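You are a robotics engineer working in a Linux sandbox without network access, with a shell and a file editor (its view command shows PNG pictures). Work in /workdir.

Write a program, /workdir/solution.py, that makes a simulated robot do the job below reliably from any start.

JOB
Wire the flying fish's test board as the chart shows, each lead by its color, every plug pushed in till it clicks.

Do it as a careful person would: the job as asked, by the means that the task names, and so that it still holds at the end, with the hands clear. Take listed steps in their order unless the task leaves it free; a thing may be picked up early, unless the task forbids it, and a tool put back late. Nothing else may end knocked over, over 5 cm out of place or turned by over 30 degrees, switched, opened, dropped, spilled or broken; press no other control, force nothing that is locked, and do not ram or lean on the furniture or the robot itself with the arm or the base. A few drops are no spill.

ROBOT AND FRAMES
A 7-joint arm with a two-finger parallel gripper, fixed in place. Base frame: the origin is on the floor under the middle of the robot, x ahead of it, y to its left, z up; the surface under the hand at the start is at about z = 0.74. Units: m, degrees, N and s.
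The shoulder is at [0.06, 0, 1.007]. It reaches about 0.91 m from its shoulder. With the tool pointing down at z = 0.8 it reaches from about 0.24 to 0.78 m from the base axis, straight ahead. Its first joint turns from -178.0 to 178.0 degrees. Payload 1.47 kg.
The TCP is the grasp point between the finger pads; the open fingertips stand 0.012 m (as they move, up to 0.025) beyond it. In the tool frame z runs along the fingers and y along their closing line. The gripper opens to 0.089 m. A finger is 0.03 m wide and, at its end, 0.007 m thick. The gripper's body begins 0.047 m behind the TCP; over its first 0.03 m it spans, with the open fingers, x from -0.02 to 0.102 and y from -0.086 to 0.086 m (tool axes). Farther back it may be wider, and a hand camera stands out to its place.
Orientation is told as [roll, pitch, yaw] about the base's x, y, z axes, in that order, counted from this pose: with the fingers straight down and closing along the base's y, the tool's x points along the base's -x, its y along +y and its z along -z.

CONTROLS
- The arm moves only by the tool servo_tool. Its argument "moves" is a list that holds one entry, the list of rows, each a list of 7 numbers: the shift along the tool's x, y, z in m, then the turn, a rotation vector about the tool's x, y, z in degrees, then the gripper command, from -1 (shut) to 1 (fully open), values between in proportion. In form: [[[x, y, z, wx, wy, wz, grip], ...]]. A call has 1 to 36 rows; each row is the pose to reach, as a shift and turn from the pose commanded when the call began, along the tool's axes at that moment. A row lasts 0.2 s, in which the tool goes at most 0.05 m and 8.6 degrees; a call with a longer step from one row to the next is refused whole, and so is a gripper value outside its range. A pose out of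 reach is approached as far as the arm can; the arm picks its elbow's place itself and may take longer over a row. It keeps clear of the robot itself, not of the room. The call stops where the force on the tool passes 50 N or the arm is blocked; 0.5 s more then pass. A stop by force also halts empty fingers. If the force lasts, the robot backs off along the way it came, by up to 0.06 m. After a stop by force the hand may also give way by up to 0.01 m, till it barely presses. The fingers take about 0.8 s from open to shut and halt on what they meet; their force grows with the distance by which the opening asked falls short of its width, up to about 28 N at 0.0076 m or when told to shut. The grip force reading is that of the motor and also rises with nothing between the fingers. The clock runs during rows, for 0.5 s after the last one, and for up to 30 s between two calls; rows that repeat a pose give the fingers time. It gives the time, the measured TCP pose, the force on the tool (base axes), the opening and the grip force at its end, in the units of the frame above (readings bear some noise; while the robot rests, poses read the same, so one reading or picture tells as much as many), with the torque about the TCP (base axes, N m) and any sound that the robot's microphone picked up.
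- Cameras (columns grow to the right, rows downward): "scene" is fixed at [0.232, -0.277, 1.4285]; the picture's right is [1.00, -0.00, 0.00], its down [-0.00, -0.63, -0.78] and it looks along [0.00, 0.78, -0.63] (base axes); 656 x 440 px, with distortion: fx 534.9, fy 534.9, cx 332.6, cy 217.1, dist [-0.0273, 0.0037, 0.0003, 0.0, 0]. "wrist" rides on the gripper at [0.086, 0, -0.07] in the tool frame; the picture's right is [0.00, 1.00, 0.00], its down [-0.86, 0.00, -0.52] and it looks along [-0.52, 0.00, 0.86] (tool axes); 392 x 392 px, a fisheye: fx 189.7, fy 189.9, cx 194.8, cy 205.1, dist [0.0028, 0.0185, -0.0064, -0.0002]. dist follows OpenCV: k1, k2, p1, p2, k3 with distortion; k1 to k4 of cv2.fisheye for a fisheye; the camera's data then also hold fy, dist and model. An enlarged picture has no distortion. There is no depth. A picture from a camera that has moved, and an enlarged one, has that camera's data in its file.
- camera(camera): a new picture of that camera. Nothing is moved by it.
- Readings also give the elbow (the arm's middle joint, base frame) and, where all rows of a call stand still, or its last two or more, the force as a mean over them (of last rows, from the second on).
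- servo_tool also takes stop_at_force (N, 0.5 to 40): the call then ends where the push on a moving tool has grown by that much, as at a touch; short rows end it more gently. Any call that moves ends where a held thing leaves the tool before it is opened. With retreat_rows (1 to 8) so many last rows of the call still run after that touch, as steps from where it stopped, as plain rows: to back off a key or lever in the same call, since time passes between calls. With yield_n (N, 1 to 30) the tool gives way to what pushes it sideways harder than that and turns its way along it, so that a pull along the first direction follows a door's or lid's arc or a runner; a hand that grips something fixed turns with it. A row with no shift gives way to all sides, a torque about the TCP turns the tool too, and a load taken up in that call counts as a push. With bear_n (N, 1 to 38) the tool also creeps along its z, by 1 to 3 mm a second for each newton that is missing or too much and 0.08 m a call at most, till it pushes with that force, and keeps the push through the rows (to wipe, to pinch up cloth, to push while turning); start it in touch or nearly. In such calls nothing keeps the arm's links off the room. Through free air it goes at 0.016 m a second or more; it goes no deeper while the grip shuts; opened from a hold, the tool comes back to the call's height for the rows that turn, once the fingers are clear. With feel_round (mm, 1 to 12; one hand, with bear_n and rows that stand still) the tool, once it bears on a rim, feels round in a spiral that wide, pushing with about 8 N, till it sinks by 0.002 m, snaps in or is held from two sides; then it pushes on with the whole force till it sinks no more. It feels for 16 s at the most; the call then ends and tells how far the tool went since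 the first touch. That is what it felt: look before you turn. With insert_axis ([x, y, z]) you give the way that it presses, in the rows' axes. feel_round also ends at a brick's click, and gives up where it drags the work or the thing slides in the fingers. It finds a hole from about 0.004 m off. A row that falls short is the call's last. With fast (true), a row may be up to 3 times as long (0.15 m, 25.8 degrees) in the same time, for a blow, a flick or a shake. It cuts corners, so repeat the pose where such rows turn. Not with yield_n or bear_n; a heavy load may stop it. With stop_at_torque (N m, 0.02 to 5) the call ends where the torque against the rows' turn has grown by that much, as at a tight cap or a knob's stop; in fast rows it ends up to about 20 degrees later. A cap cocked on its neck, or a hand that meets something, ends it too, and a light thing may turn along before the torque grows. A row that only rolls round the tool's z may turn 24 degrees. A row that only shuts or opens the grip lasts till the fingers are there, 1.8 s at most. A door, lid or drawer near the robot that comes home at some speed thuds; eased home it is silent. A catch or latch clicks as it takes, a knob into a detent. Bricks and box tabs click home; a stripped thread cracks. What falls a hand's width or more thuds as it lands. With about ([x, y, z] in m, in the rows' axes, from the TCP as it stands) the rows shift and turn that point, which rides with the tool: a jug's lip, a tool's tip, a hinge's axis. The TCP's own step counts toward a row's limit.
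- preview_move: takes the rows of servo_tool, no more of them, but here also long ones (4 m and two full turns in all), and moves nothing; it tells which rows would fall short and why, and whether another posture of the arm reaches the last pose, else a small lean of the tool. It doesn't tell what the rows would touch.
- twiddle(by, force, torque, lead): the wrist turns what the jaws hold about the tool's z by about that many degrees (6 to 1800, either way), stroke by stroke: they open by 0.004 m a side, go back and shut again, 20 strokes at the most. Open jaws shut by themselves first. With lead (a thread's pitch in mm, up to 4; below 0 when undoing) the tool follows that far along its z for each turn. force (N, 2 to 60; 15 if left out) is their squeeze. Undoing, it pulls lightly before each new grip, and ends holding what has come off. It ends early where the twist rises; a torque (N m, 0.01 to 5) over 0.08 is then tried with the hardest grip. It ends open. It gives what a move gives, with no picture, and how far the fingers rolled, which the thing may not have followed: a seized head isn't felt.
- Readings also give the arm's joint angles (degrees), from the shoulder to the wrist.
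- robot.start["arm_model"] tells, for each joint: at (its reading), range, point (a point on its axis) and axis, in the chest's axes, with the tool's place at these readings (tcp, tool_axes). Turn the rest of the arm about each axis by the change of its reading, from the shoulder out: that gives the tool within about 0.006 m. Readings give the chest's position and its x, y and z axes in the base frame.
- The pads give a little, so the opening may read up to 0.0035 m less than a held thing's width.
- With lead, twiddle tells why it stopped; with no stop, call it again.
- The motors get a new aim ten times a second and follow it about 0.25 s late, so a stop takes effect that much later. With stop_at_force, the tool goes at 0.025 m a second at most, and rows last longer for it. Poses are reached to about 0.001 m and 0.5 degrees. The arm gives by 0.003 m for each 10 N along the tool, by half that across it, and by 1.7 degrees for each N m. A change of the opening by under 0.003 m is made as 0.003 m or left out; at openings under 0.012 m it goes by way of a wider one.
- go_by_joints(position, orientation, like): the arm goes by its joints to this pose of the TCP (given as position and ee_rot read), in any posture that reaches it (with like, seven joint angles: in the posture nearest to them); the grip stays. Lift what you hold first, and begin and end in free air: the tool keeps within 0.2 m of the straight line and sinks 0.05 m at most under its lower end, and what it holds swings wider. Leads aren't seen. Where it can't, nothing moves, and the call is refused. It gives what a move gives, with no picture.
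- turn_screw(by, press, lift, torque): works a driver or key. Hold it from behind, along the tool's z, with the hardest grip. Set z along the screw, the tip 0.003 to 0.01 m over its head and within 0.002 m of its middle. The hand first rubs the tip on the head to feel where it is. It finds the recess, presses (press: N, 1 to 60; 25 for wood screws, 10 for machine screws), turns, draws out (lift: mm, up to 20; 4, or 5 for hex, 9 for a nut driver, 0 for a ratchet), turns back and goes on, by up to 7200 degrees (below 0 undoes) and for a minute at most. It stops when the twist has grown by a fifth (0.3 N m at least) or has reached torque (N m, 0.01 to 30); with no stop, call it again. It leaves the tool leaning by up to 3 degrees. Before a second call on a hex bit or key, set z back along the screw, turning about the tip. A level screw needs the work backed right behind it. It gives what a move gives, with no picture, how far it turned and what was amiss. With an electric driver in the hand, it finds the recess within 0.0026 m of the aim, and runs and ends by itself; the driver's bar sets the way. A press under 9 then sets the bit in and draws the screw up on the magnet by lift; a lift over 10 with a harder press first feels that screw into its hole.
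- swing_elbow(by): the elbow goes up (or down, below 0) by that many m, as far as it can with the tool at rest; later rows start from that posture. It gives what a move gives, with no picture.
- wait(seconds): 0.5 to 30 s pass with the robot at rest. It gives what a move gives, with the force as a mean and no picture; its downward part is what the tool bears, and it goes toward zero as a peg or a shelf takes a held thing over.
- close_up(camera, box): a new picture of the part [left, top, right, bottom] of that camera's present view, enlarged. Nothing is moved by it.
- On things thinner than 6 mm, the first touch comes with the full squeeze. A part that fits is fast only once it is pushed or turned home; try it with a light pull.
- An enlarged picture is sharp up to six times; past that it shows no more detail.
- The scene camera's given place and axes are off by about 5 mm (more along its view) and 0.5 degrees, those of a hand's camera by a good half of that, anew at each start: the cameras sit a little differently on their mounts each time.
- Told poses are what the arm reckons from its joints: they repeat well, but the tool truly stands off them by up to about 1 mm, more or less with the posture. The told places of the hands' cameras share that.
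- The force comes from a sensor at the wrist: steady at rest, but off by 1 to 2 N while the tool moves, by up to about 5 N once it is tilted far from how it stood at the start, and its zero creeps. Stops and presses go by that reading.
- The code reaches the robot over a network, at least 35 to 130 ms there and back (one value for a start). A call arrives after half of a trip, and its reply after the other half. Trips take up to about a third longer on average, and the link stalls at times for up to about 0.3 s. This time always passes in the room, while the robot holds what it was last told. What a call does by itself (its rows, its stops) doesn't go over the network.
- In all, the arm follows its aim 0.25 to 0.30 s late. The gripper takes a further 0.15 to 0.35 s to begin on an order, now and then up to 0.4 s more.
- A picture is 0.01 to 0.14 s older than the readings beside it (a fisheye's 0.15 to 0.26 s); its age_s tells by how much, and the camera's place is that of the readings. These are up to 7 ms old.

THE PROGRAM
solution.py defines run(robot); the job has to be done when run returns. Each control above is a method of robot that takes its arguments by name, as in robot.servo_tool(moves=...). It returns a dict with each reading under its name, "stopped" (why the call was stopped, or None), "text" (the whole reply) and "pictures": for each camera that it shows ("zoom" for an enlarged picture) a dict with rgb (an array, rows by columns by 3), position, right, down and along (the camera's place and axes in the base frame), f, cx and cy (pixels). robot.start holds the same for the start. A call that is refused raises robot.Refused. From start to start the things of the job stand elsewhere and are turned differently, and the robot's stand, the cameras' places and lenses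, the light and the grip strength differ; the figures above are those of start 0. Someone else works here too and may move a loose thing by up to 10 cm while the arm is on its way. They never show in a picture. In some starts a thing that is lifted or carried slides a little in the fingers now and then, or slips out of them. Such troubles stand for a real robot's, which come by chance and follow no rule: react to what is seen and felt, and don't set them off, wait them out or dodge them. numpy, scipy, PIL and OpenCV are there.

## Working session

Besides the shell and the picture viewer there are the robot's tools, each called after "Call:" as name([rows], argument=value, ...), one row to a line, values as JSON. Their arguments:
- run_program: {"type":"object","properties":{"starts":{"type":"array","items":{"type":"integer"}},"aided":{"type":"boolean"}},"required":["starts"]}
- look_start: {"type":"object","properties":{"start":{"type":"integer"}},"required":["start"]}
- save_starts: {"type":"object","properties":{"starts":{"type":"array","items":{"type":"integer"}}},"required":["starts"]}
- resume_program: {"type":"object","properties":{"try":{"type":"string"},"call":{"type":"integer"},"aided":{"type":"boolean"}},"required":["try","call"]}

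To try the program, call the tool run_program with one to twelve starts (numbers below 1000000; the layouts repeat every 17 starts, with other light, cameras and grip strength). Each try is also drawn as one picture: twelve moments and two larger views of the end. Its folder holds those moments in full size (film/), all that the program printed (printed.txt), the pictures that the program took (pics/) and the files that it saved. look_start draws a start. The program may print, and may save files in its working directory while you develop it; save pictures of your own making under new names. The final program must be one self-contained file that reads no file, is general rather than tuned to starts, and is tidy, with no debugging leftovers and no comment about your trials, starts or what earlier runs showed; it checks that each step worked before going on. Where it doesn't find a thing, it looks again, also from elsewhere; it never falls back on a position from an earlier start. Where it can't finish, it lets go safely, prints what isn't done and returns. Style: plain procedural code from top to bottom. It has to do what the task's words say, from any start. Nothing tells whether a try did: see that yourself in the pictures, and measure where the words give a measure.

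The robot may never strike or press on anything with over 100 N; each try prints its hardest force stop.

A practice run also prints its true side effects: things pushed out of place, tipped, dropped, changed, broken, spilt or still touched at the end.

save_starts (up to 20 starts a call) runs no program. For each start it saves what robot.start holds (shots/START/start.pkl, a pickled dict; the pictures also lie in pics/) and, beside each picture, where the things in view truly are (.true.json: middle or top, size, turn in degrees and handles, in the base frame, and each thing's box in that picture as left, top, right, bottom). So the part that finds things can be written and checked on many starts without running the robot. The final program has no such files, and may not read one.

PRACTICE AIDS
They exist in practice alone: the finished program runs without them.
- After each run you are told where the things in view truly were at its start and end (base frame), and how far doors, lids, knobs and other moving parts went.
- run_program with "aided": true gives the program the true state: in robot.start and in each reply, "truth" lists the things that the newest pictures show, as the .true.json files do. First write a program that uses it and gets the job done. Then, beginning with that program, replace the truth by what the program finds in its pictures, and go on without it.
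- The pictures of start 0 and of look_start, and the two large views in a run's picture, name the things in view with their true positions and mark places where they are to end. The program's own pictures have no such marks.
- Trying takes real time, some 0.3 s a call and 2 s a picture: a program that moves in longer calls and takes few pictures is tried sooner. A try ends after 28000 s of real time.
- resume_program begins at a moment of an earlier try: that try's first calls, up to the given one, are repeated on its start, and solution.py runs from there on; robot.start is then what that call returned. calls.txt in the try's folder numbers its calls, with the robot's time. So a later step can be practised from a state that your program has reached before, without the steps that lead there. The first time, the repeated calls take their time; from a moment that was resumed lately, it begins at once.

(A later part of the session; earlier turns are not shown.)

Call:
run_program(starts=[111,112,113,114,115,116,117,118,123], aided=false)

```text
start 111: the program ran to its end; ended at 920 s after 549 calls; force stops 0; side effects: none; picture: runs/033_start111/film.png
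truly, at the start (base frame, m): red lead middle [0.045, 0.584, 0.743]; red plug middle [0.08, 0.483, 0.746], turned -146.0 degrees; red plug middle [0.125, 0.513, 0.746], turned -146.0 degrees; black lead middle [0.344, 0.427, 0.743]; black plug middle [0.248, 0.472, 0.746], turned 51.0 degrees; black plug middle [0.283, 0.513, 0.746], turned 51.0 degrees; yellow lead middle [0.448, 0.242, 0.743]; yellow plug middle [0.37, 0.306, 0.746], turned 45.0 degrees; yellow plug middle [0.408, 0.345, 0.746], turned 45.0 degrees; blue lead middle [0.294, 0.486, 0.743]; blue plug middle [0.31, 0.381, 0.746], turned -157.0 degrees; blue plug middle [0.359, 0.402, 0.746], turned -157.0 degrees; green lead middle [0.415, 0.28, 0.747]; green plug middle [0.506, 0.225, 0.746], turned -105.0 degrees; green plug middle [0.519, 0.277, 0.746], turned -105.0 degrees; wiring chart middle [0.576, 0.671, 0.873], turned -48.0 degrees
truly, at the end (base frame, m): red lead middle [0.144, 0.553, 0.754]; red plug middle [0.244, 0.592, 0.774], turned -45.0 degrees; red plug middle [0.192, 0.645, 0.774], turned -45.0 degrees; black lead middle [0.22, 0.515, 0.768]; black plug middle [0.273, 0.563, 0.774], turned -47.0 degrees; black plug middle [0.33, 0.507, 0.774], turned 134.0 degrees; yellow lead middle [0.384, 0.34, 0.756]; yellow plug middle [0.358, 0.478, 0.774], turned -45.0 degrees; yellow plug middle [0.524, 0.312, 0.774], turned -45.0 degrees; blue lead middle [0.348, 0.401, 0.765]; blue plug middle [0.47, 0.365, 0.774], turned -48.0 degrees; blue plug middle [0.386, 0.45, 0.774], turned -45.0 degrees; green lead middle [0.45, 0.274, 0.761]; green plug middle [0.576, 0.258, 0.774], turned -4.0 degrees; green plug middle [0.414, 0.421, 0.775], turned -44.0 degrees
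All ten plugs are in.

start 112: the program ran to its end; ended at 805 s after 458 calls; force stops 0; side effects: none; picture: runs/033_start112/film.png
truly, at the start (base frame, m): red lead middle [0.167, 0.55, 0.743]; red plug middle [0.212, 0.454, 0.746], turned -140.0 degrees; red plug middle [0.253, 0.488, 0.746], turned -140.0 degrees; black lead middle [0.406, 0.535, 0.743]; black plug middle [0.306, 0.561, 0.746], turned 65.0 degrees; black plug middle [0.329, 0.61, 0.746], turned 66.0 degrees; yellow lead middle [0.557, 0.173, 0.743]; yellow plug middle [0.458, 0.212, 0.746], turned 54.0 degrees; yellow plug middle [0.49, 0.256, 0.746], turned 54.0 degrees; blue lead middle [0.25, 0.442, 0.743]; blue plug middle [0.323, 0.365, 0.746], turned -122.0 degrees; blue plug middle [0.351, 0.41, 0.746], turned -122.0 degrees; green lead middle [0.536, 0.391, 0.743]; green plug middle [0.543, 0.286, 0.746], turned -164.0 degrees; green plug middle [0.595, 0.301, 0.746], turned -164.0 degrees
truly, at the end (base frame, m): red lead middle [0.249, 0.587, 0.756]; red plug middle [0.35, 0.627, 0.774], turned -45.0 degrees; red plug middle [0.298, 0.68, 0.774], turned -45.0 degrees; black lead middle [0.345, 0.493, 0.755]; black plug middle [0.379, 0.597, 0.774], turned -45.0 degrees; black plug middle [0.436, 0.542, 0.774], turned -45.0 degrees; yellow lead middle [0.491, 0.378, 0.758]; yellow plug middle [0.464, 0.513, 0.774], turned -44.0 degrees; yellow plug middle [0.63, 0.348, 0.774], turned -45.0 degrees; blue lead middle [0.463, 0.375, 0.757]; blue plug middle [0.577, 0.401, 0.774], turned -45.0 degrees; blue plug middle [0.492, 0.485, 0.774], turned -45.0 degrees; green lead middle [0.544, 0.317, 0.757]; green plug middle [0.683, 0.295, 0.774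], turned -45.0 degrees; green plug middle [0.52, 0.457, 0.774], turned -45.0 degrees
All ten plugs are in.

start 113: the program ran to its end; ended at 948 s after 567 calls; force stops 0; side effects: none; picture: runs/033_start113/film.png
truly, at the start (base frame, m): red lead middle [0.099, 0.571, 0.743]; red plug middle [0.155, 0.481, 0.746], turned -134.0 degrees; red plug middle [0.192, 0.52, 0.746], turned -134.0 degrees; black lead middle [0.274, 0.59, 0.743]; black plug middle [0.173, 0.598, 0.746], turned 78.0 degrees; black plug middle [0.184, 0.651, 0.746], turned 78.0 degrees; yellow lead middle [0.505, 0.291, 0.743]; yellow plug middle [0.404, 0.323, 0.746], turned 58.0 degrees; yellow plug middle [0.433, 0.369, 0.746], turned 58.0 degrees; blue lead middle [0.22, 0.456, 0.743]; blue plug middle [0.262, 0.363, 0.746], turned -118.0 degrees; blue plug middle [0.286, 0.41, 0.746], turned -118.0 degrees; green lead middle [0.486, 0.371, 0.743]; green plug middle [0.531, 0.274, 0.746], turned -141.0 degrees; green plug middle [0.573, 0.309, 0.746], turned -141.0 degrees
truly, at the end (base frame, m): red lead middle [0.135, 0.689, 0.758]; red plug middle [0.244, 0.663, 0.774], turned -46.0 degrees; red plug middle [0.191, 0.715, 0.774], turned -45.0 degrees; black lead middle [0.211, 0.6, 0.76]; black plug middle [0.272, 0.633, 0.774], turned -48.0 degrees; black plug middle [0.329, 0.578, 0.774], turned -48.0 degrees; yellow lead middle [0.389, 0.408, 0.756]; yellow plug middle [0.358, 0.548, 0.774], turned -44.0 degrees; yellow plug middle [0.524, 0.383, 0.774], turned -45.0 degrees; blue lead middle [0.352, 0.441, 0.757]; blue plug middle [0.471, 0.435, 0.774], turned -45.0 degrees; blue plug middle [0.386, 0.521, 0.774], turned -45.0 degrees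; green lead middle [0.442, 0.356, 0.762]; green plug middle [0.577, 0.329, 0.774], turned -43.0 degrees; green plug middle [0.414, 0.492, 0.774], turned -45.0 degrees
All ten plugs are in.

start 114: the program ran to its end; ended at 756 s after 465 calls; force stops 0; side effects: none; picture: runs/033_start114/film.png
truly, at the start (base frame, m): red lead middle [0.231, 0.524, 0.743]; red plug middle [0.298, 0.442, 0.746], turned -127.0 degrees; red plug middle [0.33, 0.485, 0.746], turned -127.0 degrees; black lead middle [0.296, 0.304, 0.743]; black plug middle [0.216, 0.384, 0.746], turned 31.0 degrees; black plug middle [0.276, 0.401, 0.746], turned 34.0 degrees; yellow lead middle [0.522, 0.058, 0.743]; yellow plug middle [0.43, 0.111, 0.746], turned 45.0 degrees; yellow plug middle [0.468, 0.149, 0.746], turned 45.0 degrees; blue lead middle [0.321, 0.264, 0.744]; blue plug middle [0.388, 0.181, 0.746], turned -126.0 degrees; blue plug middle [0.42, 0.226, 0.746], turned -129.0 degrees; green lead middle [0.531, 0.262, 0.743]; green plug middle [0.551, 0.158, 0.746], turned -157.0 degrees; green plug middle [0.6, 0.18, 0.746], turned -157.0 degrees; wiring chart middle [0.614, 0.54, 0.873], turned -46.0 degrees
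truly, at the end (base frame, m): red lead middle [0.216, 0.478, 0.757]; red plug middle [0.315, 0.522, 0.774], turned -45.0 degrees; red plug middle [0.263, 0.574, 0.774], turned -45.0 degrees; black lead middle [0.344, 0.376, 0.759]; black plug middle [0.345, 0.492, 0.774], turned -45.0 degrees; black plug middle [0.401, 0.436, 0.774], turned -45.0 degrees; yellow lead middle [0.454, 0.266, 0.76]; yellow plug middle [0.428, 0.407, 0.774], turned -44.0 degrees; yellow plug middle [0.595, 0.241, 0.774], turned -45.0 degrees; blue lead middle [0.419, 0.284, 0.756]; blue plug middle [0.542, 0.295, 0.774], turned -46.0 degrees; blue plug middle [0.457, 0.38, 0.774], turned -45.0 degrees; green lead middle [0.505, 0.216, 0.755]; green plug middle [0.647, 0.188, 0.774], turned -45.0 degrees; green plug middle [0.486, 0.351, 0.774], turned -45.0 degrees
All ten plugs are in.

start 115: the program ran to its end; ended at 677 s after 420 calls; force stops 0; side effects: none; picture: runs/033_start115/film.png
truly, at the start (base frame, m): red lead middle [0.049, 0.583, 0.743]; red plug middle [0.125, 0.508, 0.746], turned -120.0 degrees; red plug middle [0.152, 0.555, 0.746], turned -120.0 degrees; black lead middle [0.221, 0.553, 0.743]; black plug middle [0.147, 0.628, 0.746], turned 31.0 degrees; black plug middle [0.193, 0.656, 0.746], turned 30.0 degrees; yellow lead middle [0.455, 0.173, 0.743]; yellow plug middle [0.372, 0.239, 0.746], turned 37.0 degrees; yellow plug middle [0.415, 0.272, 0.746], turned 37.0 degrees; blue lead middle [0.221, 0.525, 0.743]; blue plug middle [0.245, 0.421, 0.746], turned -152.0 degrees; blue plug middle [0.293, 0.446, 0.746], turned -153.0 degrees; green lead middle [0.335, 0.431, 0.743]; green plug middle [0.387, 0.333, 0.746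], turned -118.0 degrees; green plug middle [0.413, 0.381, 0.746], turned -118.0 degrees
truly, at the end (base frame, m): red lead middle [0.146, 0.618, 0.757]; red plug middle [0.244, 0.663, 0.774], turned -45.0 degrees; red plug middle [0.191, 0.715, 0.774], turned -45.0 degrees; black lead middle [0.257, 0.519, 0.758]; black plug middle [0.273, 0.632, 0.774], turned -44.0 degrees; black plug middle [0.329, 0.577, 0.774], turned -45.0 degrees; yellow lead middle [0.384, 0.408, 0.76]; yellow plug middle [0.357, 0.548, 0.774], turned -45.0 degrees; yellow plug middle [0.524, 0.383, 0.774], turned -45.0 degrees; blue lead middle [0.344, 0.439, 0.757]; blue plug middle [0.471, 0.436, 0.774], turned -45.0 degrees; blue plug middle [0.386, 0.52, 0.774], turned -45.0 degrees; green lead middle [0.435, 0.358, 0.758]; green plug middle [0.577, 0.33, 0.774], turned -45.0 degrees; green plug middle [0.415, 0.492, 0.774], turned -44.0 degrees
All ten plugs are in.

start 116: the program ran to its end; ended at 893 s after 512 calls; force stops 0; side effects: none; picture: runs/033_start116/film.png
truly, at the start (base frame, m): red lead middle [0.123, 0.611, 0.743]; red plug middle [0.144, 0.52, 0.746], turned -171.0 degrees; red plug middle [0.197, 0.528, 0.746], turned -171.0 degrees; black lead middle [0.236, 0.613, 0.743]; black plug middle [0.135, 0.644, 0.746], turned 58.0 degrees; black plug middle [0.163, 0.69, 0.746], turned 58.0 degrees; yellow lead middle [0.493, 0.26, 0.743]; yellow plug middle [0.391, 0.267, 0.746], turned 78.0 degrees; yellow plug middle [0.402, 0.319, 0.746], turned 78.0 degrees; blue lead middle [0.235, 0.522, 0.743]; blue plug middle [0.328, 0.471, 0.746], turned -104.0 degrees; blue plug middle [0.341, 0.524, 0.746], turned -104.0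 degrees; green lead middle [0.397, 0.379, 0.743]; green plug middle [0.471, 0.302, 0.746], turned -122.0 degrees; green plug middle [0.499, 0.348, 0.746], turned -122.0 degrees
truly, at the end (base frame, m): red lead middle [0.186, 0.657, 0.762]; red plug middle [0.244, 0.662, 0.774], turned -45.0 degrees; red plug middle [0.191, 0.715, 0.774], turned 135.0 degrees; black lead middle [0.215, 0.573, 0.757]; black plug middle [0.274, 0.633, 0.774], turned -45.0 degrees; black plug middle [0.33, 0.578, 0.774], turned -46.0 degrees; yellow lead middle [0.382, 0.409, 0.759]; yellow plug middle [0.357, 0.548, 0.774], turned -44.0 degrees; yellow plug middle [0.523, 0.383, 0.774], turned -46.0 degrees; blue lead middle [0.354, 0.416, 0.754]; blue plug middle [0.471, 0.436, 0.774], turned -46.0 degrees; blue plug middle [0.386, 0.52, 0.774], turned -45.0 degrees; green lead middle [0.439, 0.353, 0.756]; green plug middle [0.577, 0.33, 0.774], turned -45.0 degrees; green plug middle [0.415, 0.492, 0.774], turned -45.0 degrees
All ten plugs are in.

start 117: the program ran to its end; ended at 683 s after 423 calls; force stops 0; side effects: none; picture: runs/033_start117/film.png
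truly, at the start (base frame, m): red lead middle [0.037, 0.475, 0.742]; red plug middle [0.129, 0.422, 0.746], turned -106.0 degrees; red plug middle [0.143, 0.474, 0.746], turned -106.0 degrees; black lead middle [0.31, 0.402, 0.743]; black plug middle [0.213, 0.446, 0.746], turned 51.0 degrees; black plug middle [0.247, 0.488, 0.746], turned 51.0 degrees; yellow lead middle [0.493, 0.141, 0.743]; yellow plug middle [0.391, 0.167, 0.746], turned 61.0 degrees; yellow plug middle [0.417, 0.214, 0.746], turned 61.0 degrees; blue lead middle [0.246, 0.29, 0.743]; blue plug middle [0.343, 0.247, 0.746], turned -100.0 degrees; blue plug middle [0.352, 0.3, 0.746], turned -100.0 degrees; green lead middle [0.43, 0.275, 0.743]; green plug middle [0.513, 0.212, 0.746], turned -112.0 degrees; green plug middle [0.534, 0.262, 0.746], turned -112.0 degrees
truly, at the end (base frame, m): red lead middle [0.146, 0.548, 0.757]; red plug middle [0.244, 0.592, 0.774], turned -45.0 degrees; red plug middle [0.192, 0.644, 0.774], turned -45.0 degrees; black lead middle [0.234, 0.461, 0.757]; black plug middle [0.274, 0.562, 0.774], turned -46.0 degrees; black plug middle [0.33, 0.507, 0.774], turned -45.0 degrees; yellow lead middle [0.384, 0.337, 0.762]; yellow plug middle [0.358, 0.478, 0.774], turned -45.0 degrees; yellow plug middle [0.524, 0.312, 0.774], turned -45.0 degrees; blue lead middle [0.358, 0.338, 0.756]; blue plug middle [0.471, 0.366, 0.774], turned -45.0 degrees; blue plug middle [0.386, 0.449, 0.774], turned -45.0 degrees; green lead middle [0.433, 0.289, 0.755]; green plug middle [0.577, 0.259, 0.774], turned -46.0 degrees; green plug middle [0.415, 0.422, 0.774], turned -45.0 degrees
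All ten plugs are in.

start 118: the program ran to its end; ended at 821 s after 532 calls; force stops 0; side effects: none; picture: runs/033_start118/film.png
truly, at the start (base frame, m): red lead middle [0.107, 0.435, 0.743]; red plug middle [0.176, 0.354, 0.746], turned -125.0 degrees; red plug middle [0.207, 0.398, 0.746], turned -125.0 degrees; black lead middle [0.334, 0.457, 0.743]; black plug middle [0.23, 0.479, 0.746], turned 63.0 degrees; black plug middle [0.255, 0.528, 0.746], turned 63.0 degrees; yellow lead middle [0.516, 0.046, 0.743]; yellow plug middle [0.437, 0.117, 0.746], turned 34.0 degrees; yellow plug middle [0.482, 0.147, 0.746], turned 34.0 degrees; blue lead middle [0.259, 0.359, 0.743]; blue plug middle [0.353, 0.321, 0.746], turned -98.0 degrees; blue plug middle [0.36, 0.375, 0.746], turned -98.0 degrees; green lead middle [0.29, 0.262, 0.743]; green plug middle [0.36, 0.182, 0.746], turned -124.0 degrees; green plug middle [0.39, 0.226, 0.746], turned -124.0 degrees
truly, at the end (base frame, m): red lead middle [0.201, 0.59, 0.754]; red plug middle [0.279, 0.557, 0.774], turned -46.0 degrees; red plug middle [0.227, 0.609, 0.774], turned -45.0 degrees; black lead middle [0.31, 0.414, 0.755]; black plug middle [0.309, 0.527, 0.774], turned -45.0 degrees; black plug middle [0.365, 0.471, 0.774], turned -46.0 degrees; yellow lead middle [0.42, 0.301, 0.757]; yellow plug middle [0.393, 0.443, 0.773], turned -45.0 degrees; yellow plug middle [0.559, 0.276, 0.774], turned -46.0 degrees; blue lead middle [0.404, 0.301, 0.754]; blue plug middle [0.507, 0.33, 0.774], turned -45.0 degrees; blue plug middle [0.421, 0.414, 0.774], turned -45.0 degrees; green lead middle [0.478, 0.246, 0.761]; green plug middle [0.613, 0.224, 0.774], turned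 -45.0 degrees; green plug middle [0.45, 0.387, 0.774], turned -45.0 degrees
All ten plugs are in.

start 123: the program ran to its end; ended at 2144 s after 1260 calls; force stops 0; side effects: none; picture: runs/033_start123/film.png
truly, at the start (base frame, m): red lead middle [0.221, 0.491, 0.743]; red plug middle [0.306, 0.422, 0.746], turned -103.0 degrees; red plug middle [0.318, 0.474, 0.746], turned -103.0 degrees; black lead middle [0.341, 0.445, 0.743]; black plug middle [0.25, 0.503, 0.746], turned 39.0 degrees; black plug middle [0.292, 0.537, 0.746], turned 39.0 degrees; yellow lead middle [0.643, 0.238, 0.743]; yellow plug middle [0.543, 0.274, 0.746], turned 55.0 degrees; yellow plug middle [0.574, 0.319, 0.746], turned 55.0 degrees; blue lead middle [0.366, 0.38, 0.753]; blue plug middle [0.348, 0.351, 0.746], turned -167.0 degrees; blue plug middle [0.4, 0.364, 0.746], turned -167.0 degrees; green lead middle [0.612, 0.312, 0.743]; green plug middle [0.657, 0.222, 0.746], turned -147.0 degrees; green plug middle [0.703, 0.251, 0.746], turned -147.0 degrees
truly, at the end (base frame, m): red lead middle [0.277, 0.564, 0.757]; red plug middle [0.386, 0.592, 0.774], turned -45.0 degrees; red plug middle [0.333, 0.644, 0.774], turned -45.0 degrees; black lead middle [0.38, 0.458, 0.755]; black plug middle [0.415, 0.563, 0.774], turned -45.0 degrees; black plug middle [0.471, 0.507, 0.774], turned -45.0 degrees; yellow lead middle [0.525, 0.337, 0.756]; yellow plug middle [0.5, 0.478, 0.774], turned -44.0 degrees; yellow plug middle [0.665, 0.312, 0.774], turned -46.0 degrees; blue lead middle [0.586, 0.34, 0.75]; blue plug middle [0.613, 0.365, 0.773], turned -45.0 degrees; blue plug middle [0.604, 0.359, 0.748], turned -57.0 degrees; green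 lead middle [0.584, 0.282, 0.758]; green plug middle [0.718, 0.259, 0.774], turned -45.0 degrees; green plug middle [0.556, 0.422, 0.774], turned -46.0 degrees
Not done: no plug in RECEIVER 2.
```

View /workdir/runs/033_start123/film.png

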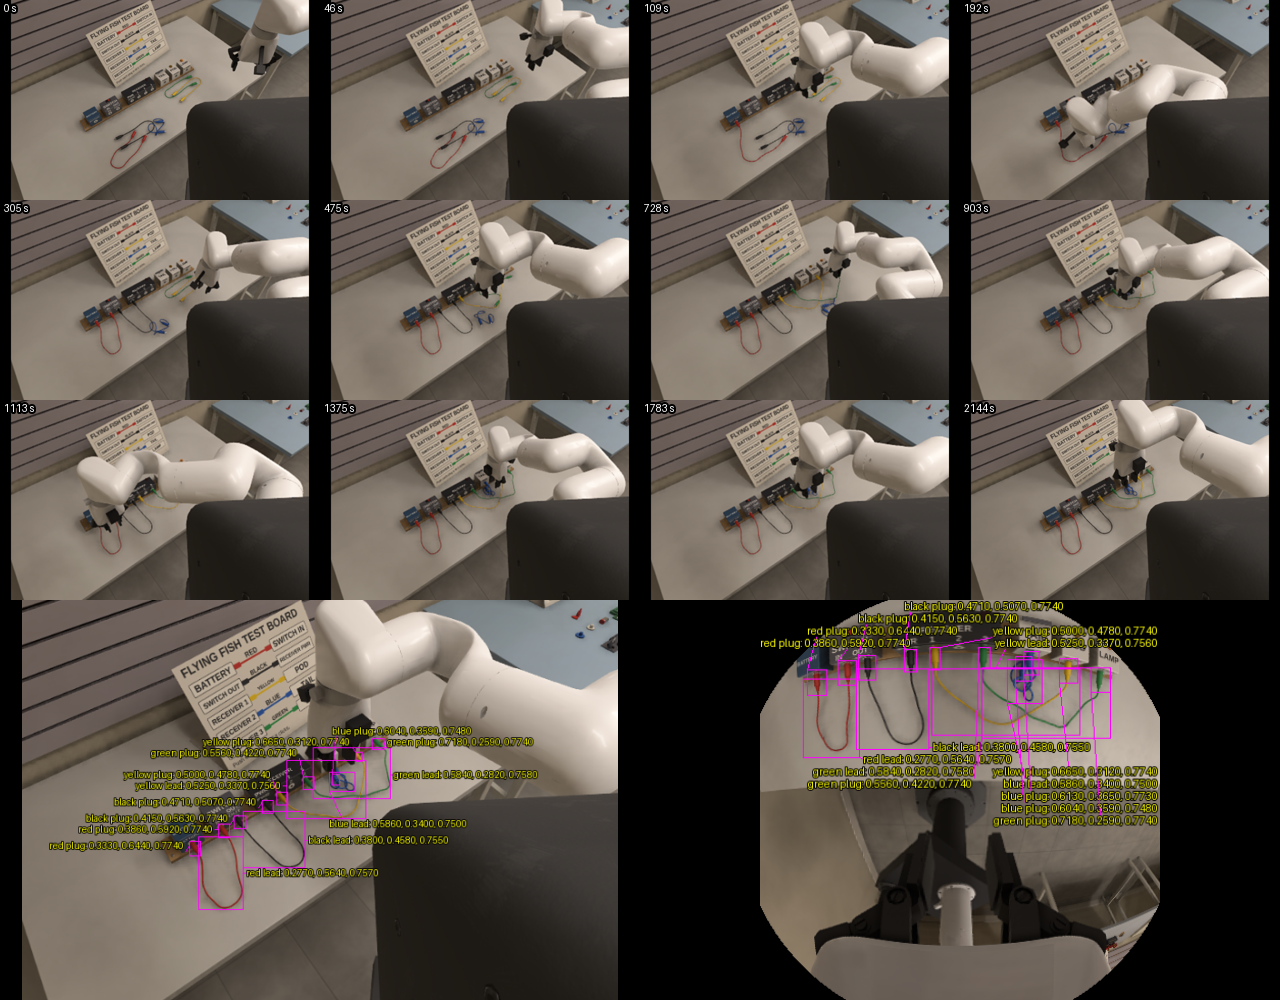

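```bash
cd /workdir && ls runs/033_start123 && ls runs/033_start123/pics | wc -l && cat runs/033_start123/printed.txt | head && wc -l runs/033_start123/calls.txt && head -30 runs/033_start123/calls.txt | cut -c1-200
```

```text
calls.txt
film
film.png
pics
printed.txt
solution.py
744
Not done: no plug in RECEIVER 2.
1260 runs/033_start123/calls.txt
1 1.4 s swing_elbow
2 1.4 s camera
3 5.6 s servo_tool
4 5.6 s camera
5 8.5 s servo_tool
6 9.5 s swing_elbow
7 12.5 s servo_tool
8 14.1 s servo_tool
9 17.3 s servo_tool
10 17.3 s camera
11 19.5 s servo_tool
12 19.6 s camera
13 21.8 s servo_tool
14 21.8 s camera
15 24.0 s servo_tool
16 25.1 s swing_elbow
17 25.1 s camera
18 27.1 s servo_tool
19 27.2 s camera
20 29.4 s servo_tool
21 29.5 s camera
22 34.0 s servo_tool
23 35.3 s swing_elbow
24 36.9 s servo_tool
25 37.0 s camera
26 39.2 s servo_tool
27 39.2 s camera
28 41.4 s servo_tool
29 41.5 s camera
30 45.6 s servo_tool
```

```bash
cd /workdir && sed -n 1,420p solution.py
```

```text
"""Wires the flying fish's test board: five leads, ten plugs, each pushed into its socket till it clicks.

The board is found in the pictures, and the wrist camera is calibrated on its sockets. Then, plug by plug: look the
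table over, pick the plug that lies best, drag it clear if other cables cover it, grip it, see how it sits in the
fingers, and push it home by feel. Each look over the table also checks the plugs that are in already.
"""
import cv2
import numpy as np
from scipy import ndimage
from scipy.optimize import least_squares, minimize
from scipy.spatial.transform import Rotation

CHART = [("red", "BATTERY", "SWITCH IN"), ("black", "SWITCH OUT", "RECEIVER PWR"), ("yellow", "RECEIVER 1", "POD"),
         ("blue", "RECEIVER 2", "TAIL"), ("green", "RECEIVER 3", "LAMP")]
LEADS = {colour: set(sockets) for colour, *sockets in CHART}

# The board, in its own frame: s runs along it from the PWR socket, d is the depth behind the front faces, h the
# height over the table.
SOCKETS = {"BATTERY": -0.195, "SWITCH IN": -0.121, "SWITCH OUT": -0.079, "RECEIVER PWR": 0.0, "RECEIVER 1": 0.04,
           "RECEIVER 2": 0.08, "RECEIVER 3": 0.12, "TAIL": 0.2, "POD": 0.275, "LAMP": 0.35}
SOCKET_HEIGHT = 0.034
MODULE_HEIGHT, MODULE_DEPTH = 0.062, 0.058
# Each module: its span in s, and its log brightness and blueness against the table.
MODULES = [(-0.222, -0.167, -0.75, 0.9), (-0.14, -0.06, -0.65, 0.05), (-0.023, 0.143, -1.4, 0.0),
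           (0.173, 0.227, 0.1, 0.0), (0.248, 0.302, 0.1, 0.0), (0.323, 0.377, 0.1, 0.0)]
BASE_SPAN, BASE_FRONT, BASE_HEIGHT = (-0.25, 0.405), -0.01, 0.012
UP = np.array([0.0, 0.0, 1.0])


def heading(angle):
    """The level unit vector at this angle (degrees)."""
    return np.array([np.cos(np.radians(angle)), np.sin(np.radians(angle)), 0.0])


def wrap(angle):
    return (angle + 180.0) % 360.0 - 180.0


def project(pic, points):
    """Pixels of base frame points; points behind the camera land outside the picture."""
    rel = np.atleast_2d(points) - pic["position"]
    x, y, z = rel @ pic["right"], rel @ pic["down"], rel @ pic["along"]
    if pic.get("model") == "fisheye":
        radius = np.maximum(np.hypot(x, y), 1e-9)
        theta = np.arctan2(radius, z)
        scale = theta * (1 + sum(k * theta ** (2 * i + 2) for i, k in enumerate(pic["dist"]))) / radius
        scale = np.where(theta < 1.05, scale, 1e4)
    else:
        scale = 1 / np.maximum(z, 1e-4)
        if "dist" in pic:
            r2 = np.minimum((x * x + y * y) * scale ** 2, 2.0)
            scale = scale * (1 + pic["dist"][0] * r2 + pic["dist"][1] * r2 * r2)
    return np.stack([pic["cx"] + pic["f"] * x * scale, pic["cy"] + pic.get("fy", pic["f"]) * y * scale], -1)


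def sample(pic, points, image=None):
    """The picture's values at base frame points (any leading shape), NaN where it doesn't show them."""
    image = pic["rgb"] if image is None else image
    grid = points.reshape(-1, points.shape[-2], 3) if points.ndim > 1 else points.reshape(1, 1, 3)
    uv = np.clip(project(pic, grid.reshape(-1, 3)), -10, 1e4).astype(np.float32).reshape(*grid.shape[:2], 2)
    out = cv2.remap(image.astype(np.float32), uv[..., 0], uv[..., 1], cv2.INTER_LINEAR,
                    borderMode=cv2.BORDER_CONSTANT, borderValue=(np.nan,) * 4)
    return out.reshape(points.shape[:-1] + image.shape[2:])


def plane(origin, across, downward, columns, rows):
    """A grid of points: rows by columns by 3."""
    return origin + np.arange(columns)[None, :, None] * across + np.arange(rows)[:, None, None] * downward


def board_point(board, s, d, h):
    s, d, h = (np.asarray(v, float)[..., None] for v in (s, d, h))
    return board["origin"] + s * heading(board["angle"]) + d * heading(board["angle"] + 90) + h * UP


def board_coords(board, point):
    rel = np.asarray(point) - board["origin"]
    return rel @ heading(board["angle"]), rel @ heading(board["angle"] + 90), rel @ UP


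def board_pattern():
    """Sample places on and around the board (s, d, h) with the brightness and blueness expected there."""
    rows = []
    for left, right, bright, blue in MODULES:
        for s in np.linspace(left + 0.008, right - 0.008, int((right - left) / 0.018) + 1):
            rows += [(s, d, MODULE_HEIGHT, bright, blue) for d in (0.012, 0.046)]
            rows.append((s, 0.0, 0.022, bright, blue))
    for s in np.arange(-0.24, 0.4, 0.03):
        rows += [(s, BASE_FRONT + 0.002, BASE_HEIGHT, -0.4, -0.7), (s, -0.03, 0.0, 0.0, 0.0)]
    for s in (BASE_SPAN[0] - 0.03, BASE_SPAN[1] + 0.03):
        rows += [(s, d, 0.0, 0.0, 0.0) for d in (-0.02, 0.0, 0.02)]
    return np.array(rows)


def board_features(pic):
    logs = np.log(cv2.GaussianBlur(pic["rgb"].astype(np.float32), (0, 0), 1.0) + 5)
    return np.dstack([logs.mean(2), logs[..., 2] - logs[..., 0]])


def find_board(pic, table, near=None):
    """The board's rough pose in one picture (anywhere, or near an earlier find), and its likeness (0 to 1)."""
    feature, pattern = board_features(pic), board_pattern()
    wanted = pattern[:, 3:] - pattern[:, 3:].mean(0)
    wanted = (wanted / np.sqrt((wanted ** 2).sum(0))).astype(np.float32)
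    if near is None:
        middle, cell, reach, angles = np.zeros(2), 0.0125, 68, np.arange(-180, 180, 4)
    else:
        middle, cell, reach, angles = near["origin"][:2], 0.004, 12, near["angle"] + np.arange(-4, 5)
    size, margin = 2 * reach + 1, int(0.46 / cell)
    corner, full = middle - (reach + margin) * cell, size + 2 * margin
    maps = {h: sample(pic, plane(np.append(corner, table + h), cell * heading(0), cell * heading(90), full, full),
                      feature) for h in set(pattern[:, 2])}
    for values in maps.values():
        values[np.isnan(values[..., 0])] = np.median(feature, (0, 1))
    best = (-1.0, 0.0, 0.0, 0.0)
    for angle in angles:
        offsets = board_point({"origin": np.zeros(3), "angle": angle}, *pattern[:, :3].T)
        cells = np.round(offsets[:, :2] / cell).astype(int) + margin
        stack = np.array([maps[h][j:j + size, i:i + size] for (i, j), h in zip(cells, pattern[:, 2])])
        stack -= stack.mean(0)
        score = (np.einsum("njic,nc->jic", stack, wanted) / np.sqrt((stack * stack).sum(0) + 1.0)).mean(2)
        j, i = np.unravel_index(score.argmax(), score.shape)
        best = max(best, (score[j, i], middle[0] + (i - reach) * cell, middle[1] + (j - reach) * cell, angle))

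    def mismatch(x):
        points = board_point({"origin": np.array([x[0], x[1], table]), "angle": x[2]}, *pattern[:, :3].T)
        values = sample(pic, points, feature)
        if np.isnan(values[:, 0]).mean() > 0.5:
            return 0.0
        values = np.nan_to_num(values - np.nanmean(values, 0))
        return -((values * wanted).sum(0) / np.sqrt((values ** 2).sum(0) + 1.0)).mean()

    start = np.array(best[1:])
    simplex = np.vstack([start, start + np.diag([cell / 2, cell / 2, 1.0])])
    fit = minimize(mismatch, start, method="Nelder-Mead", options={"initial_simplex": simplex, "maxiter": 150})
    return {"origin": np.array([fit.x[0], fit.x[1], table]), "angle": fit.x[2]}, -fit.fun


FINGERS_DOWN = np.diag([-1.0, 1.0, -1.0])
SHOULDER = np.array([0.06, 0.0, 1.007])
FULL_OPENING = 0.089
CAMERA_PLACE = np.array([0.086, 0.0, -0.07])
TIP = 0.025         # how far the nearly shut fingertips stand beyond the TCP


def tool_axes(reading):
    return Rotation.from_euler("xyz", reading["ee_rot"], degrees=True).as_matrix() @ FINGERS_DOWN


def upright(yaw, lean=(0.0, 0.0, 0.0)):
    """Tool axes with the fingers down at this yaw, then leant by a rotation vector (degrees) in these axes."""
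    return (Rotation.from_euler("z", yaw, degrees=True).as_matrix() @ FINGERS_DOWN
            @ Rotation.from_rotvec(lean, degrees=True).as_matrix())


def bearing(point):
    return np.degrees(np.arctan2(point[1] - SHOULDER[1], point[0] - SHOULDER[0]))


def wrist_yaw(reading):
    """The tool's yaw, counted on through the wrist's whole range rather than wrapped."""
    middle = bearing(reading["position"]) - 180 - reading["joint angles"][6]
    return middle + wrap(reading["ee_rot"][2] - middle)


def yaw_in_range(yaw, point, spare=12.0):
    """The yaw nearest to this one (or a full turn from it) that the wrist reaches at this place."""
    middle = bearing(point) - 180
    return middle + float(np.clip(wrap(yaw - middle), spare - 180, 180 - spare))


def is_at(reading, place, yaw):
    return np.linalg.norm(np.subtract(reading["position"], place)) < 0.004 and abs(wrist_yaw(reading) - yaw) < 2


def servo(robot, state, rows, **options):
    grip = -1.0 if state["opening"] <= 0 else 2 * state["opening"] / FULL_OPENING - 1
    state["now"] = robot.servo_tool(moves=[[[float(v) for v in row] + [grip] for row in rows]], **options)
    return state["now"]


def set_opening(robot, state, opening):
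    state["opening"] = opening
    return servo(robot, state, [[0.0] * 6])


def raise_elbow(robot, state):
    """Brings the elbow back up where it has strayed to one side. Tells whether it moved."""
    elbow = np.array(state["now"]["elbow"])
    if abs((elbow - SHOULDER) @ heading(bearing(state["now"]["position"]) + 90)) > 0.055:
        state["now"] = robot.swing_elbow(by=0.2)
    return np.linalg.norm(state["now"]["elbow"] - elbow) > 0.01


def move(robot, state, target, yaw, lean=(0.0, 0.0, 0.0), speed=0.2, turn=40.0, **options):
    """Takes the TCP straight to the target, in as many calls as it needs; gives the last reply."""
    for _ in range(40):
        now = state["now"]
        axes, start = tool_axes(now), wrist_yaw(now)
        shift = axes.T @ (np.asarray(target) - now["position"])
        leaning = Rotation.from_matrix(upright(start).T @ axes).as_rotvec(degrees=True)
        angle = np.hypot(yaw - start, np.linalg.norm(lean - leaning))
        count = int(np.ceil(max(np.linalg.norm(shift) / (0.2 * speed), angle / (0.2 * turn), 1)))
        rows = []
        for part in np.arange(1, min(count, 20) + 1) / count:
            pose = upright(start + part * (yaw - start), leaning + part * (lean - leaning))
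            rows.append([*(part * shift), *Rotation.from_matrix(axes.T @ pose).as_rotvec(degrees=True)])
        reply = servo(robot, state, rows + rows[-1:] * (count <= 20) * (1 if options else 2), **options)
        if reply["stopped"]:
            break
        swung = not options and raise_elbow(robot, state)
        if is_at(reply, target, yaw) or is_at(reply, now["position"], start) and not swung:
            break
    return state["now"]


def haul(robot, state, target, yaw, lean=(0.0, 0.0, 0.0)):
    """Moves with a lead in the fingers, through brief snags but not against a taut cable. Tells whether it arrived."""
    for _ in range(6):
        start, width = state["now"], state["now"]["grip_width"]
        reply = move(robot, state, target, yaw, lean, speed=0.05, turn=25.0, stop_at_force=state["pull"])
        headway = np.linalg.norm(np.subtract(reply["position"], start["position"])) > 0.004
        if not reply["stopped"] or not headway or reply["grip_width"] < width - 0.003:
            break
    return np.linalg.norm(np.subtract(reply["position"], target)) < 0.005


def camera_over(point, yaw):
    """Where the TCP stands when the wrist camera is at this point."""
    return point - upright(yaw) @ CAMERA_PLACE


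def corrected(pic, error):
    """The picture with its camera's place and axes put right by the mounting error (shift, rotation vector)."""
    axes = np.column_stack([pic["right"], pic["down"], pic["along"]])
    right, down, along = (axes @ Rotation.from_rotvec(error[3:]).as_matrix()).T
    return dict(pic, position=pic["position"] + axes @ error[:3], right=right, down=down, along=along)


def find_ring(pic, board, s, reach):
    """The pixel of the socket's middle, looked for within reach of its expected place, or None."""
    cell, half = 0.0004, 28
    span = half + int(reach / cell)
    across, downward = cell * heading(board["angle"]), -cell * UP
    corner = board_point(board, s, 0.0, SOCKET_HEIGHT) - span * (across + downward)
    face = sample(pic, plane(corner, across, downward, 2 * span + 1, 2 * span + 1)).mean(2)
    if np.isnan(face).any():
        return None
    radius = np.hypot(*np.mgrid[-half:half + 1, -half:half + 1]) * cell
    hole, ring, ground = (0.0, 1.0, 0.1) if s < MODULES[3][0] else (0.0, 0.5, 1.0)
    drawn = np.where(radius < 0.0034, hole, np.where(radius < 0.009, ring, ground)).astype(np.float32)
    score = cv2.matchTemplate(face, cv2.GaussianBlur(drawn, (0, 0), 2.0), cv2.TM_CCOEFF_NORMED)
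    j, i = np.unravel_index(score.argmax(), score.shape)
    if score[j, i] < 0.85 or min(i, j) == 0 or max(i, j) == len(score) - 1:
        return None
    di, dj = (0.5 * (a - c) / (a - 2 * b + c) for a, b, c in (score[j, i - 1:i + 2], score[j - 1:j + 2, i]))
    return project(pic, corner + (i + di + half) * across + (j + dj + half) * downward)[0]


def fit_board(pics, board):
    """The board's pose and the wrist camera's mounting error that best explain the sockets seen in these pictures.

    Also gives the names of the sockets that were seen where the fit puts them."""
    names, places = list(SOCKETS), np.array(list(SOCKETS.values()))
    table = board["origin"][2]
    x = np.r_[board["origin"][:2], board["angle"], np.zeros(6)]

    def posed(x):
        return {"origin": np.array([x[0], x[1], table]), "angle": x[2]}

    def misses(x, seen):
        return np.array([project(corrected(pic, x[3:]), board_point(posed(x), places[k], 0.0, SOCKET_HEIGHT))[0] - uv
                         for pic, k, uv in seen]).reshape(-1, 2)

    for reach in (0.016, 0.008, 0.003):
        seen = [(pic, k, find_ring(corrected(pic, x[3:]), posed(x), s, reach))
                for pic in pics for k, s in enumerate(places)]
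        seen = [entry for entry in seen if entry[2] is not None]
        x = least_squares(lambda x: np.r_[misses(x, seen).ravel(), x[3:6] / 0.015, x[6:] / 0.02], x, loss="soft_l1",
                          f_scale=0.5, x_scale=[1e-3, 1e-3, 0.1] + [1e-3] * 6).x
    fitting = [names[k] for (_, k, _), miss in zip(seen, misses(x, seen)) if np.hypot(*miss) < 1.0]
    return posed(x), x[3:], fitting


# Each lead's tint against the table: log(red / green), and log(red and green / blue).
TINTS = {"red": (0.93, 0.54), "yellow": (0.14, 0.93), "blue": (-0.37, -0.71), "green": (-0.67, 0.12)}
# The plug from the pin's tip to the cable: places along its axis, from the front of its body (the nose), and radii.
PLUG_RADIUS, PIN_LENGTH, PLUG_WAIST = 0.006, 0.009, 0.016
PLUG_PROFILE = np.array([(PIN_LENGTH, 0.0), (PIN_LENGTH, 0.0017), (0.0072, 0.0027), (0.0, 0.0027), (0.0, PLUG_RADIUS),
                         (-0.026, PLUG_RADIUS), (-0.026, 0.0043), (-0.037, 0.0028), (-0.037, 0.0017), (-0.042, 0.0017)])
# The bars whose means over a colour's map sum to about 1.4 at the nose of a plug.
PLUG_BARS = [(-25, -1, 0, 5, 1.0), (-25, -1, 8, 12, -0.8), (2, 9, 0, 6, -0.4), (-36, -27, 0, 2, 0.3),
             (-38, -30, 5, 8, -0.15), (-50, -39, 0, 3, 0.25)]


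def tints(rgb):
    logs = np.log(rgb + 4.0)
    return logs.mean(-1), np.stack([logs[..., 0] - logs[..., 1], logs[..., :2].mean(-1) - logs[..., 2]], -1)


def outline(pic, corners, grow=0):
    """The picture's pixels that the convex hull of these points covers."""
    mask = np.zeros(pic["rgb"].shape[:2], np.uint8)
    cv2.fillConvexPoly(mask, cv2.convexHull(np.clip(project(pic, corners), -3000, 3000).round().astype(np.int32)), 1)
    return cv2.dilate(mask, np.ones((2 * grow + 1,) * 2, np.uint8)) > 0


def box_corners(*spans):
    return np.array(np.meshgrid(*spans)).reshape(3, -1).T


def paint(pic, state, distance):
    """Adds to the picture how much each pixel looks like each lead (0 to 1), for things at about this distance."""
    per_mm = pic["f"] / distance / 1000
    bright, tint = tints(cv2.GaussianBlur(pic["rgb"].astype(np.float32), (0, 0), max(0.6, 0.25 * per_mm)))
    tint -= state["table tint"]
    strength = np.linalg.norm(tint, axis=-1)
    maps = {}
    for colour, wanted in TINTS.items():
        along = tint @ np.array(wanted) / np.dot(wanted, wanted)
        hue = along * np.linalg.norm(wanted) / (strength + 1e-6)
        maps[colour] = np.clip((along - 0.3) / 0.3, 0, 1) * np.clip((hue - 0.85) / 0.06, 0, 1)
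    window = np.ones((int(32 * per_mm) | 1,) * 2, np.uint8)
    ground = cv2.morphologyEx(bright, cv2.MORPH_CLOSE, window)
    dark = np.clip((ground - bright - 0.65) / 0.3, 0, 1) * np.clip((0.4 - strength) / 0.14, 0, 1)
    shine = cv2.getStructuringElement(cv2.MORPH_ELLIPSE, (int(5.5 * per_mm) | 1,) * 2)
    maps["black"] = cv2.morphologyEx(dark, cv2.MORPH_CLOSE, shine) * np.clip((ground - bright - 0.15) / 0.15, 0, 1)
    base = box_corners((BASE_SPAN[0] - 0.002, BASE_SPAN[1] + 0.002), (BASE_FRONT - 0.002, 0.07), (0.0, BASE_HEIGHT))
    wood = outline(pic, board_point(state["board"], *base.T))
    maps["yellow"][wood] *= np.clip((tint[wood][:, 1] - 0.75) / 0.15, 0, 1)
    maps = {colour: values.astype(np.float32) for colour, values in maps.items()}
    return {**pic, "per metre": 1000 * per_mm, "maps": maps}


def bar_sums(flat, angle, bars):
    """At each cell of a millimetre map, the weighted means of the map over pairs of bars that lie at this angle.

    A pair of bars runs from back to front, and from inner to outer on both sides (mm)."""
    reach = max(max(-back, front) + outer for back, front, _, outer, _ in bars)
    rows, columns = np.mgrid[-reach:reach + 1, -reach:reach + 1]
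    cos, sin, _ = heading(angle)
    x, y = columns * cos + rows * sin, np.abs(rows * cos - columns * sin)
    kernel = np.zeros(x.shape, np.float32)
    for back, front, inner, outer, weight in bars:
        part = (x >= back) & (x <= front) & (y >= inner) & (y <= outer)
        kernel[part] += weight / part.sum()
    return cv2.filter2D(flat.astype(np.float32), -1, kernel, borderType=cv2.BORDER_CONSTANT)


def table_grid(board, s_span, d_span):
    """Points a millimetre apart at the height of a lying plug's axis: columns run along s, rows along d."""
    return plane(board_point(board, s_span[0], d_span[0], PLUG_RADIUS), 0.001 * heading(board["angle"]),
                 0.001 * heading(board["angle"] + 90), round(np.ptp(s_span) * 1000), round(np.ptp(d_span) * 1000))


def find_plugs(pic, board, colour, grid):
    """Likely plugs of this colour lying on that grid of the table, the likeliest first."""
    flat = np.nan_to_num(sample(pic, grid, pic["maps"][colour]))
    angles = np.arange(0, 360, 10)
    scores = np.array([bar_sums(flat, angle, PLUG_BARS) for angle in angles])
    best, turned, plugs = scores.max(0), scores.argmax(0), []
    rows, columns = np.mgrid[:flat.shape[0], :flat.shape[1]]
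    back = np.array([heading(a) for a in angles])[turned] * 13
    middles = np.dstack([columns - back[..., 0], rows - back[..., 1]])
    while best.max() > 0.8 and len(plugs) < 5:
        j, i = np.unravel_index(best.argmax(), best.shape)
        axis = heading(board["angle"] + angles[turned[j, i]])
        plugs.append({"colour": colour, "nose": grid[j, i], "axis": axis, "score": float(best[j, i])})
        offset = middles - middles[j, i]
        along, square = offset @ back[j, i, :2] / 13, (offset ** 2).sum(-1)
        best[(along > -42) & (along < 24) & (square - along ** 2 < 81) | (square < 110)] = 0
    return plugs


def waist(plug):
    """The point on the plug's axis where the fingers take it."""
    return plug["nose"] - PLUG_WAIST * plug["axis"]


def plug_frame(axis):
    """Rows: along the plug, level to its left, and up from it."""
    side = np.cross(UP, axis) / np.linalg.norm(np.cross(UP, axis))
    return np.array([axis, side, np.cross(axis, side)])


def plug_outline(plug, eye):
    """Points on the plug's outline as seen from the eye, counted from its nose, and their outward directions."""
    axis, view = plug["axis"], eye - plug["nose"]
    side = np.cross(axis, view) / np.linalg.norm(np.cross(axis, view))
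    toward, points, normals = np.cross(side, axis), [], []
    for front, back in zip(PLUG_PROFILE, PLUG_PROFILE[1:]):
        run, rim = back - front, max(front[1], back[1])
        outward = np.array([run[1], -run[0]]) / np.linalg.norm(run)
        count = int(np.ceil(np.linalg.norm(run) / (0.002 if run[0] else 0.0005)))
        for place, radius in front + run * (np.arange(count)[:, None] + 0.5) / count:
            bulge = 0.0 if run[0] else -np.sign((view @ axis - place) * outward[0]) * np.sqrt(rim ** 2 - radius ** 2)
            for hand in (side, -side):
                points.append(place * axis + radius * hand + bulge * toward)
                normals.append(outward[0] * axis + outward[1] * hand)
    return np.array(points), np.array(normals)


def plug_pixels(pic, plug, margin):
    """The picture's pixels that the plug covers, with a margin (m)."""
    return outline(pic, plug["nose"] + plug_outline(plug, pic["position"])[0], round(margin * pic["per metre"]))


def fit_plug(pics, plug, leeway):
    """Fits the plug's outline to the edges and its colour in the pictures, by drawing poses ever nearer the best ones.

    Leeway: how far its waist may lie off along, across and up (m), and it may be turned and tipped (degrees)."""
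    images = [np.dstack([pic["rgb"] / np.percentile(pic["rgb"], 80), pic["maps"][plug["colour"]]]) for pic in pics]
    draws, frame = np.random.default_rng(0), plug_frame(plug["axis"])
    poses, best = draws.uniform(-1, 1, (4000, 5)) * leeway, plug
    for gap in np.geomspace(0.0015, 0.0002, 16):
        turns = Rotation.from_rotvec(poses[:, 3:] @ [frame[2], -frame[1]], degrees=True).as_matrix()
        noses = waist(plug) + poses[:, :3] @ frame + PLUG_WAIST * turns @ plug["axis"]
        scores = np.zeros(len(poses))
        for pic, image in zip(pics, images):
            points, normals = plug_outline(plug, pic["position"] + plug["nose"] - best["nose"])
```

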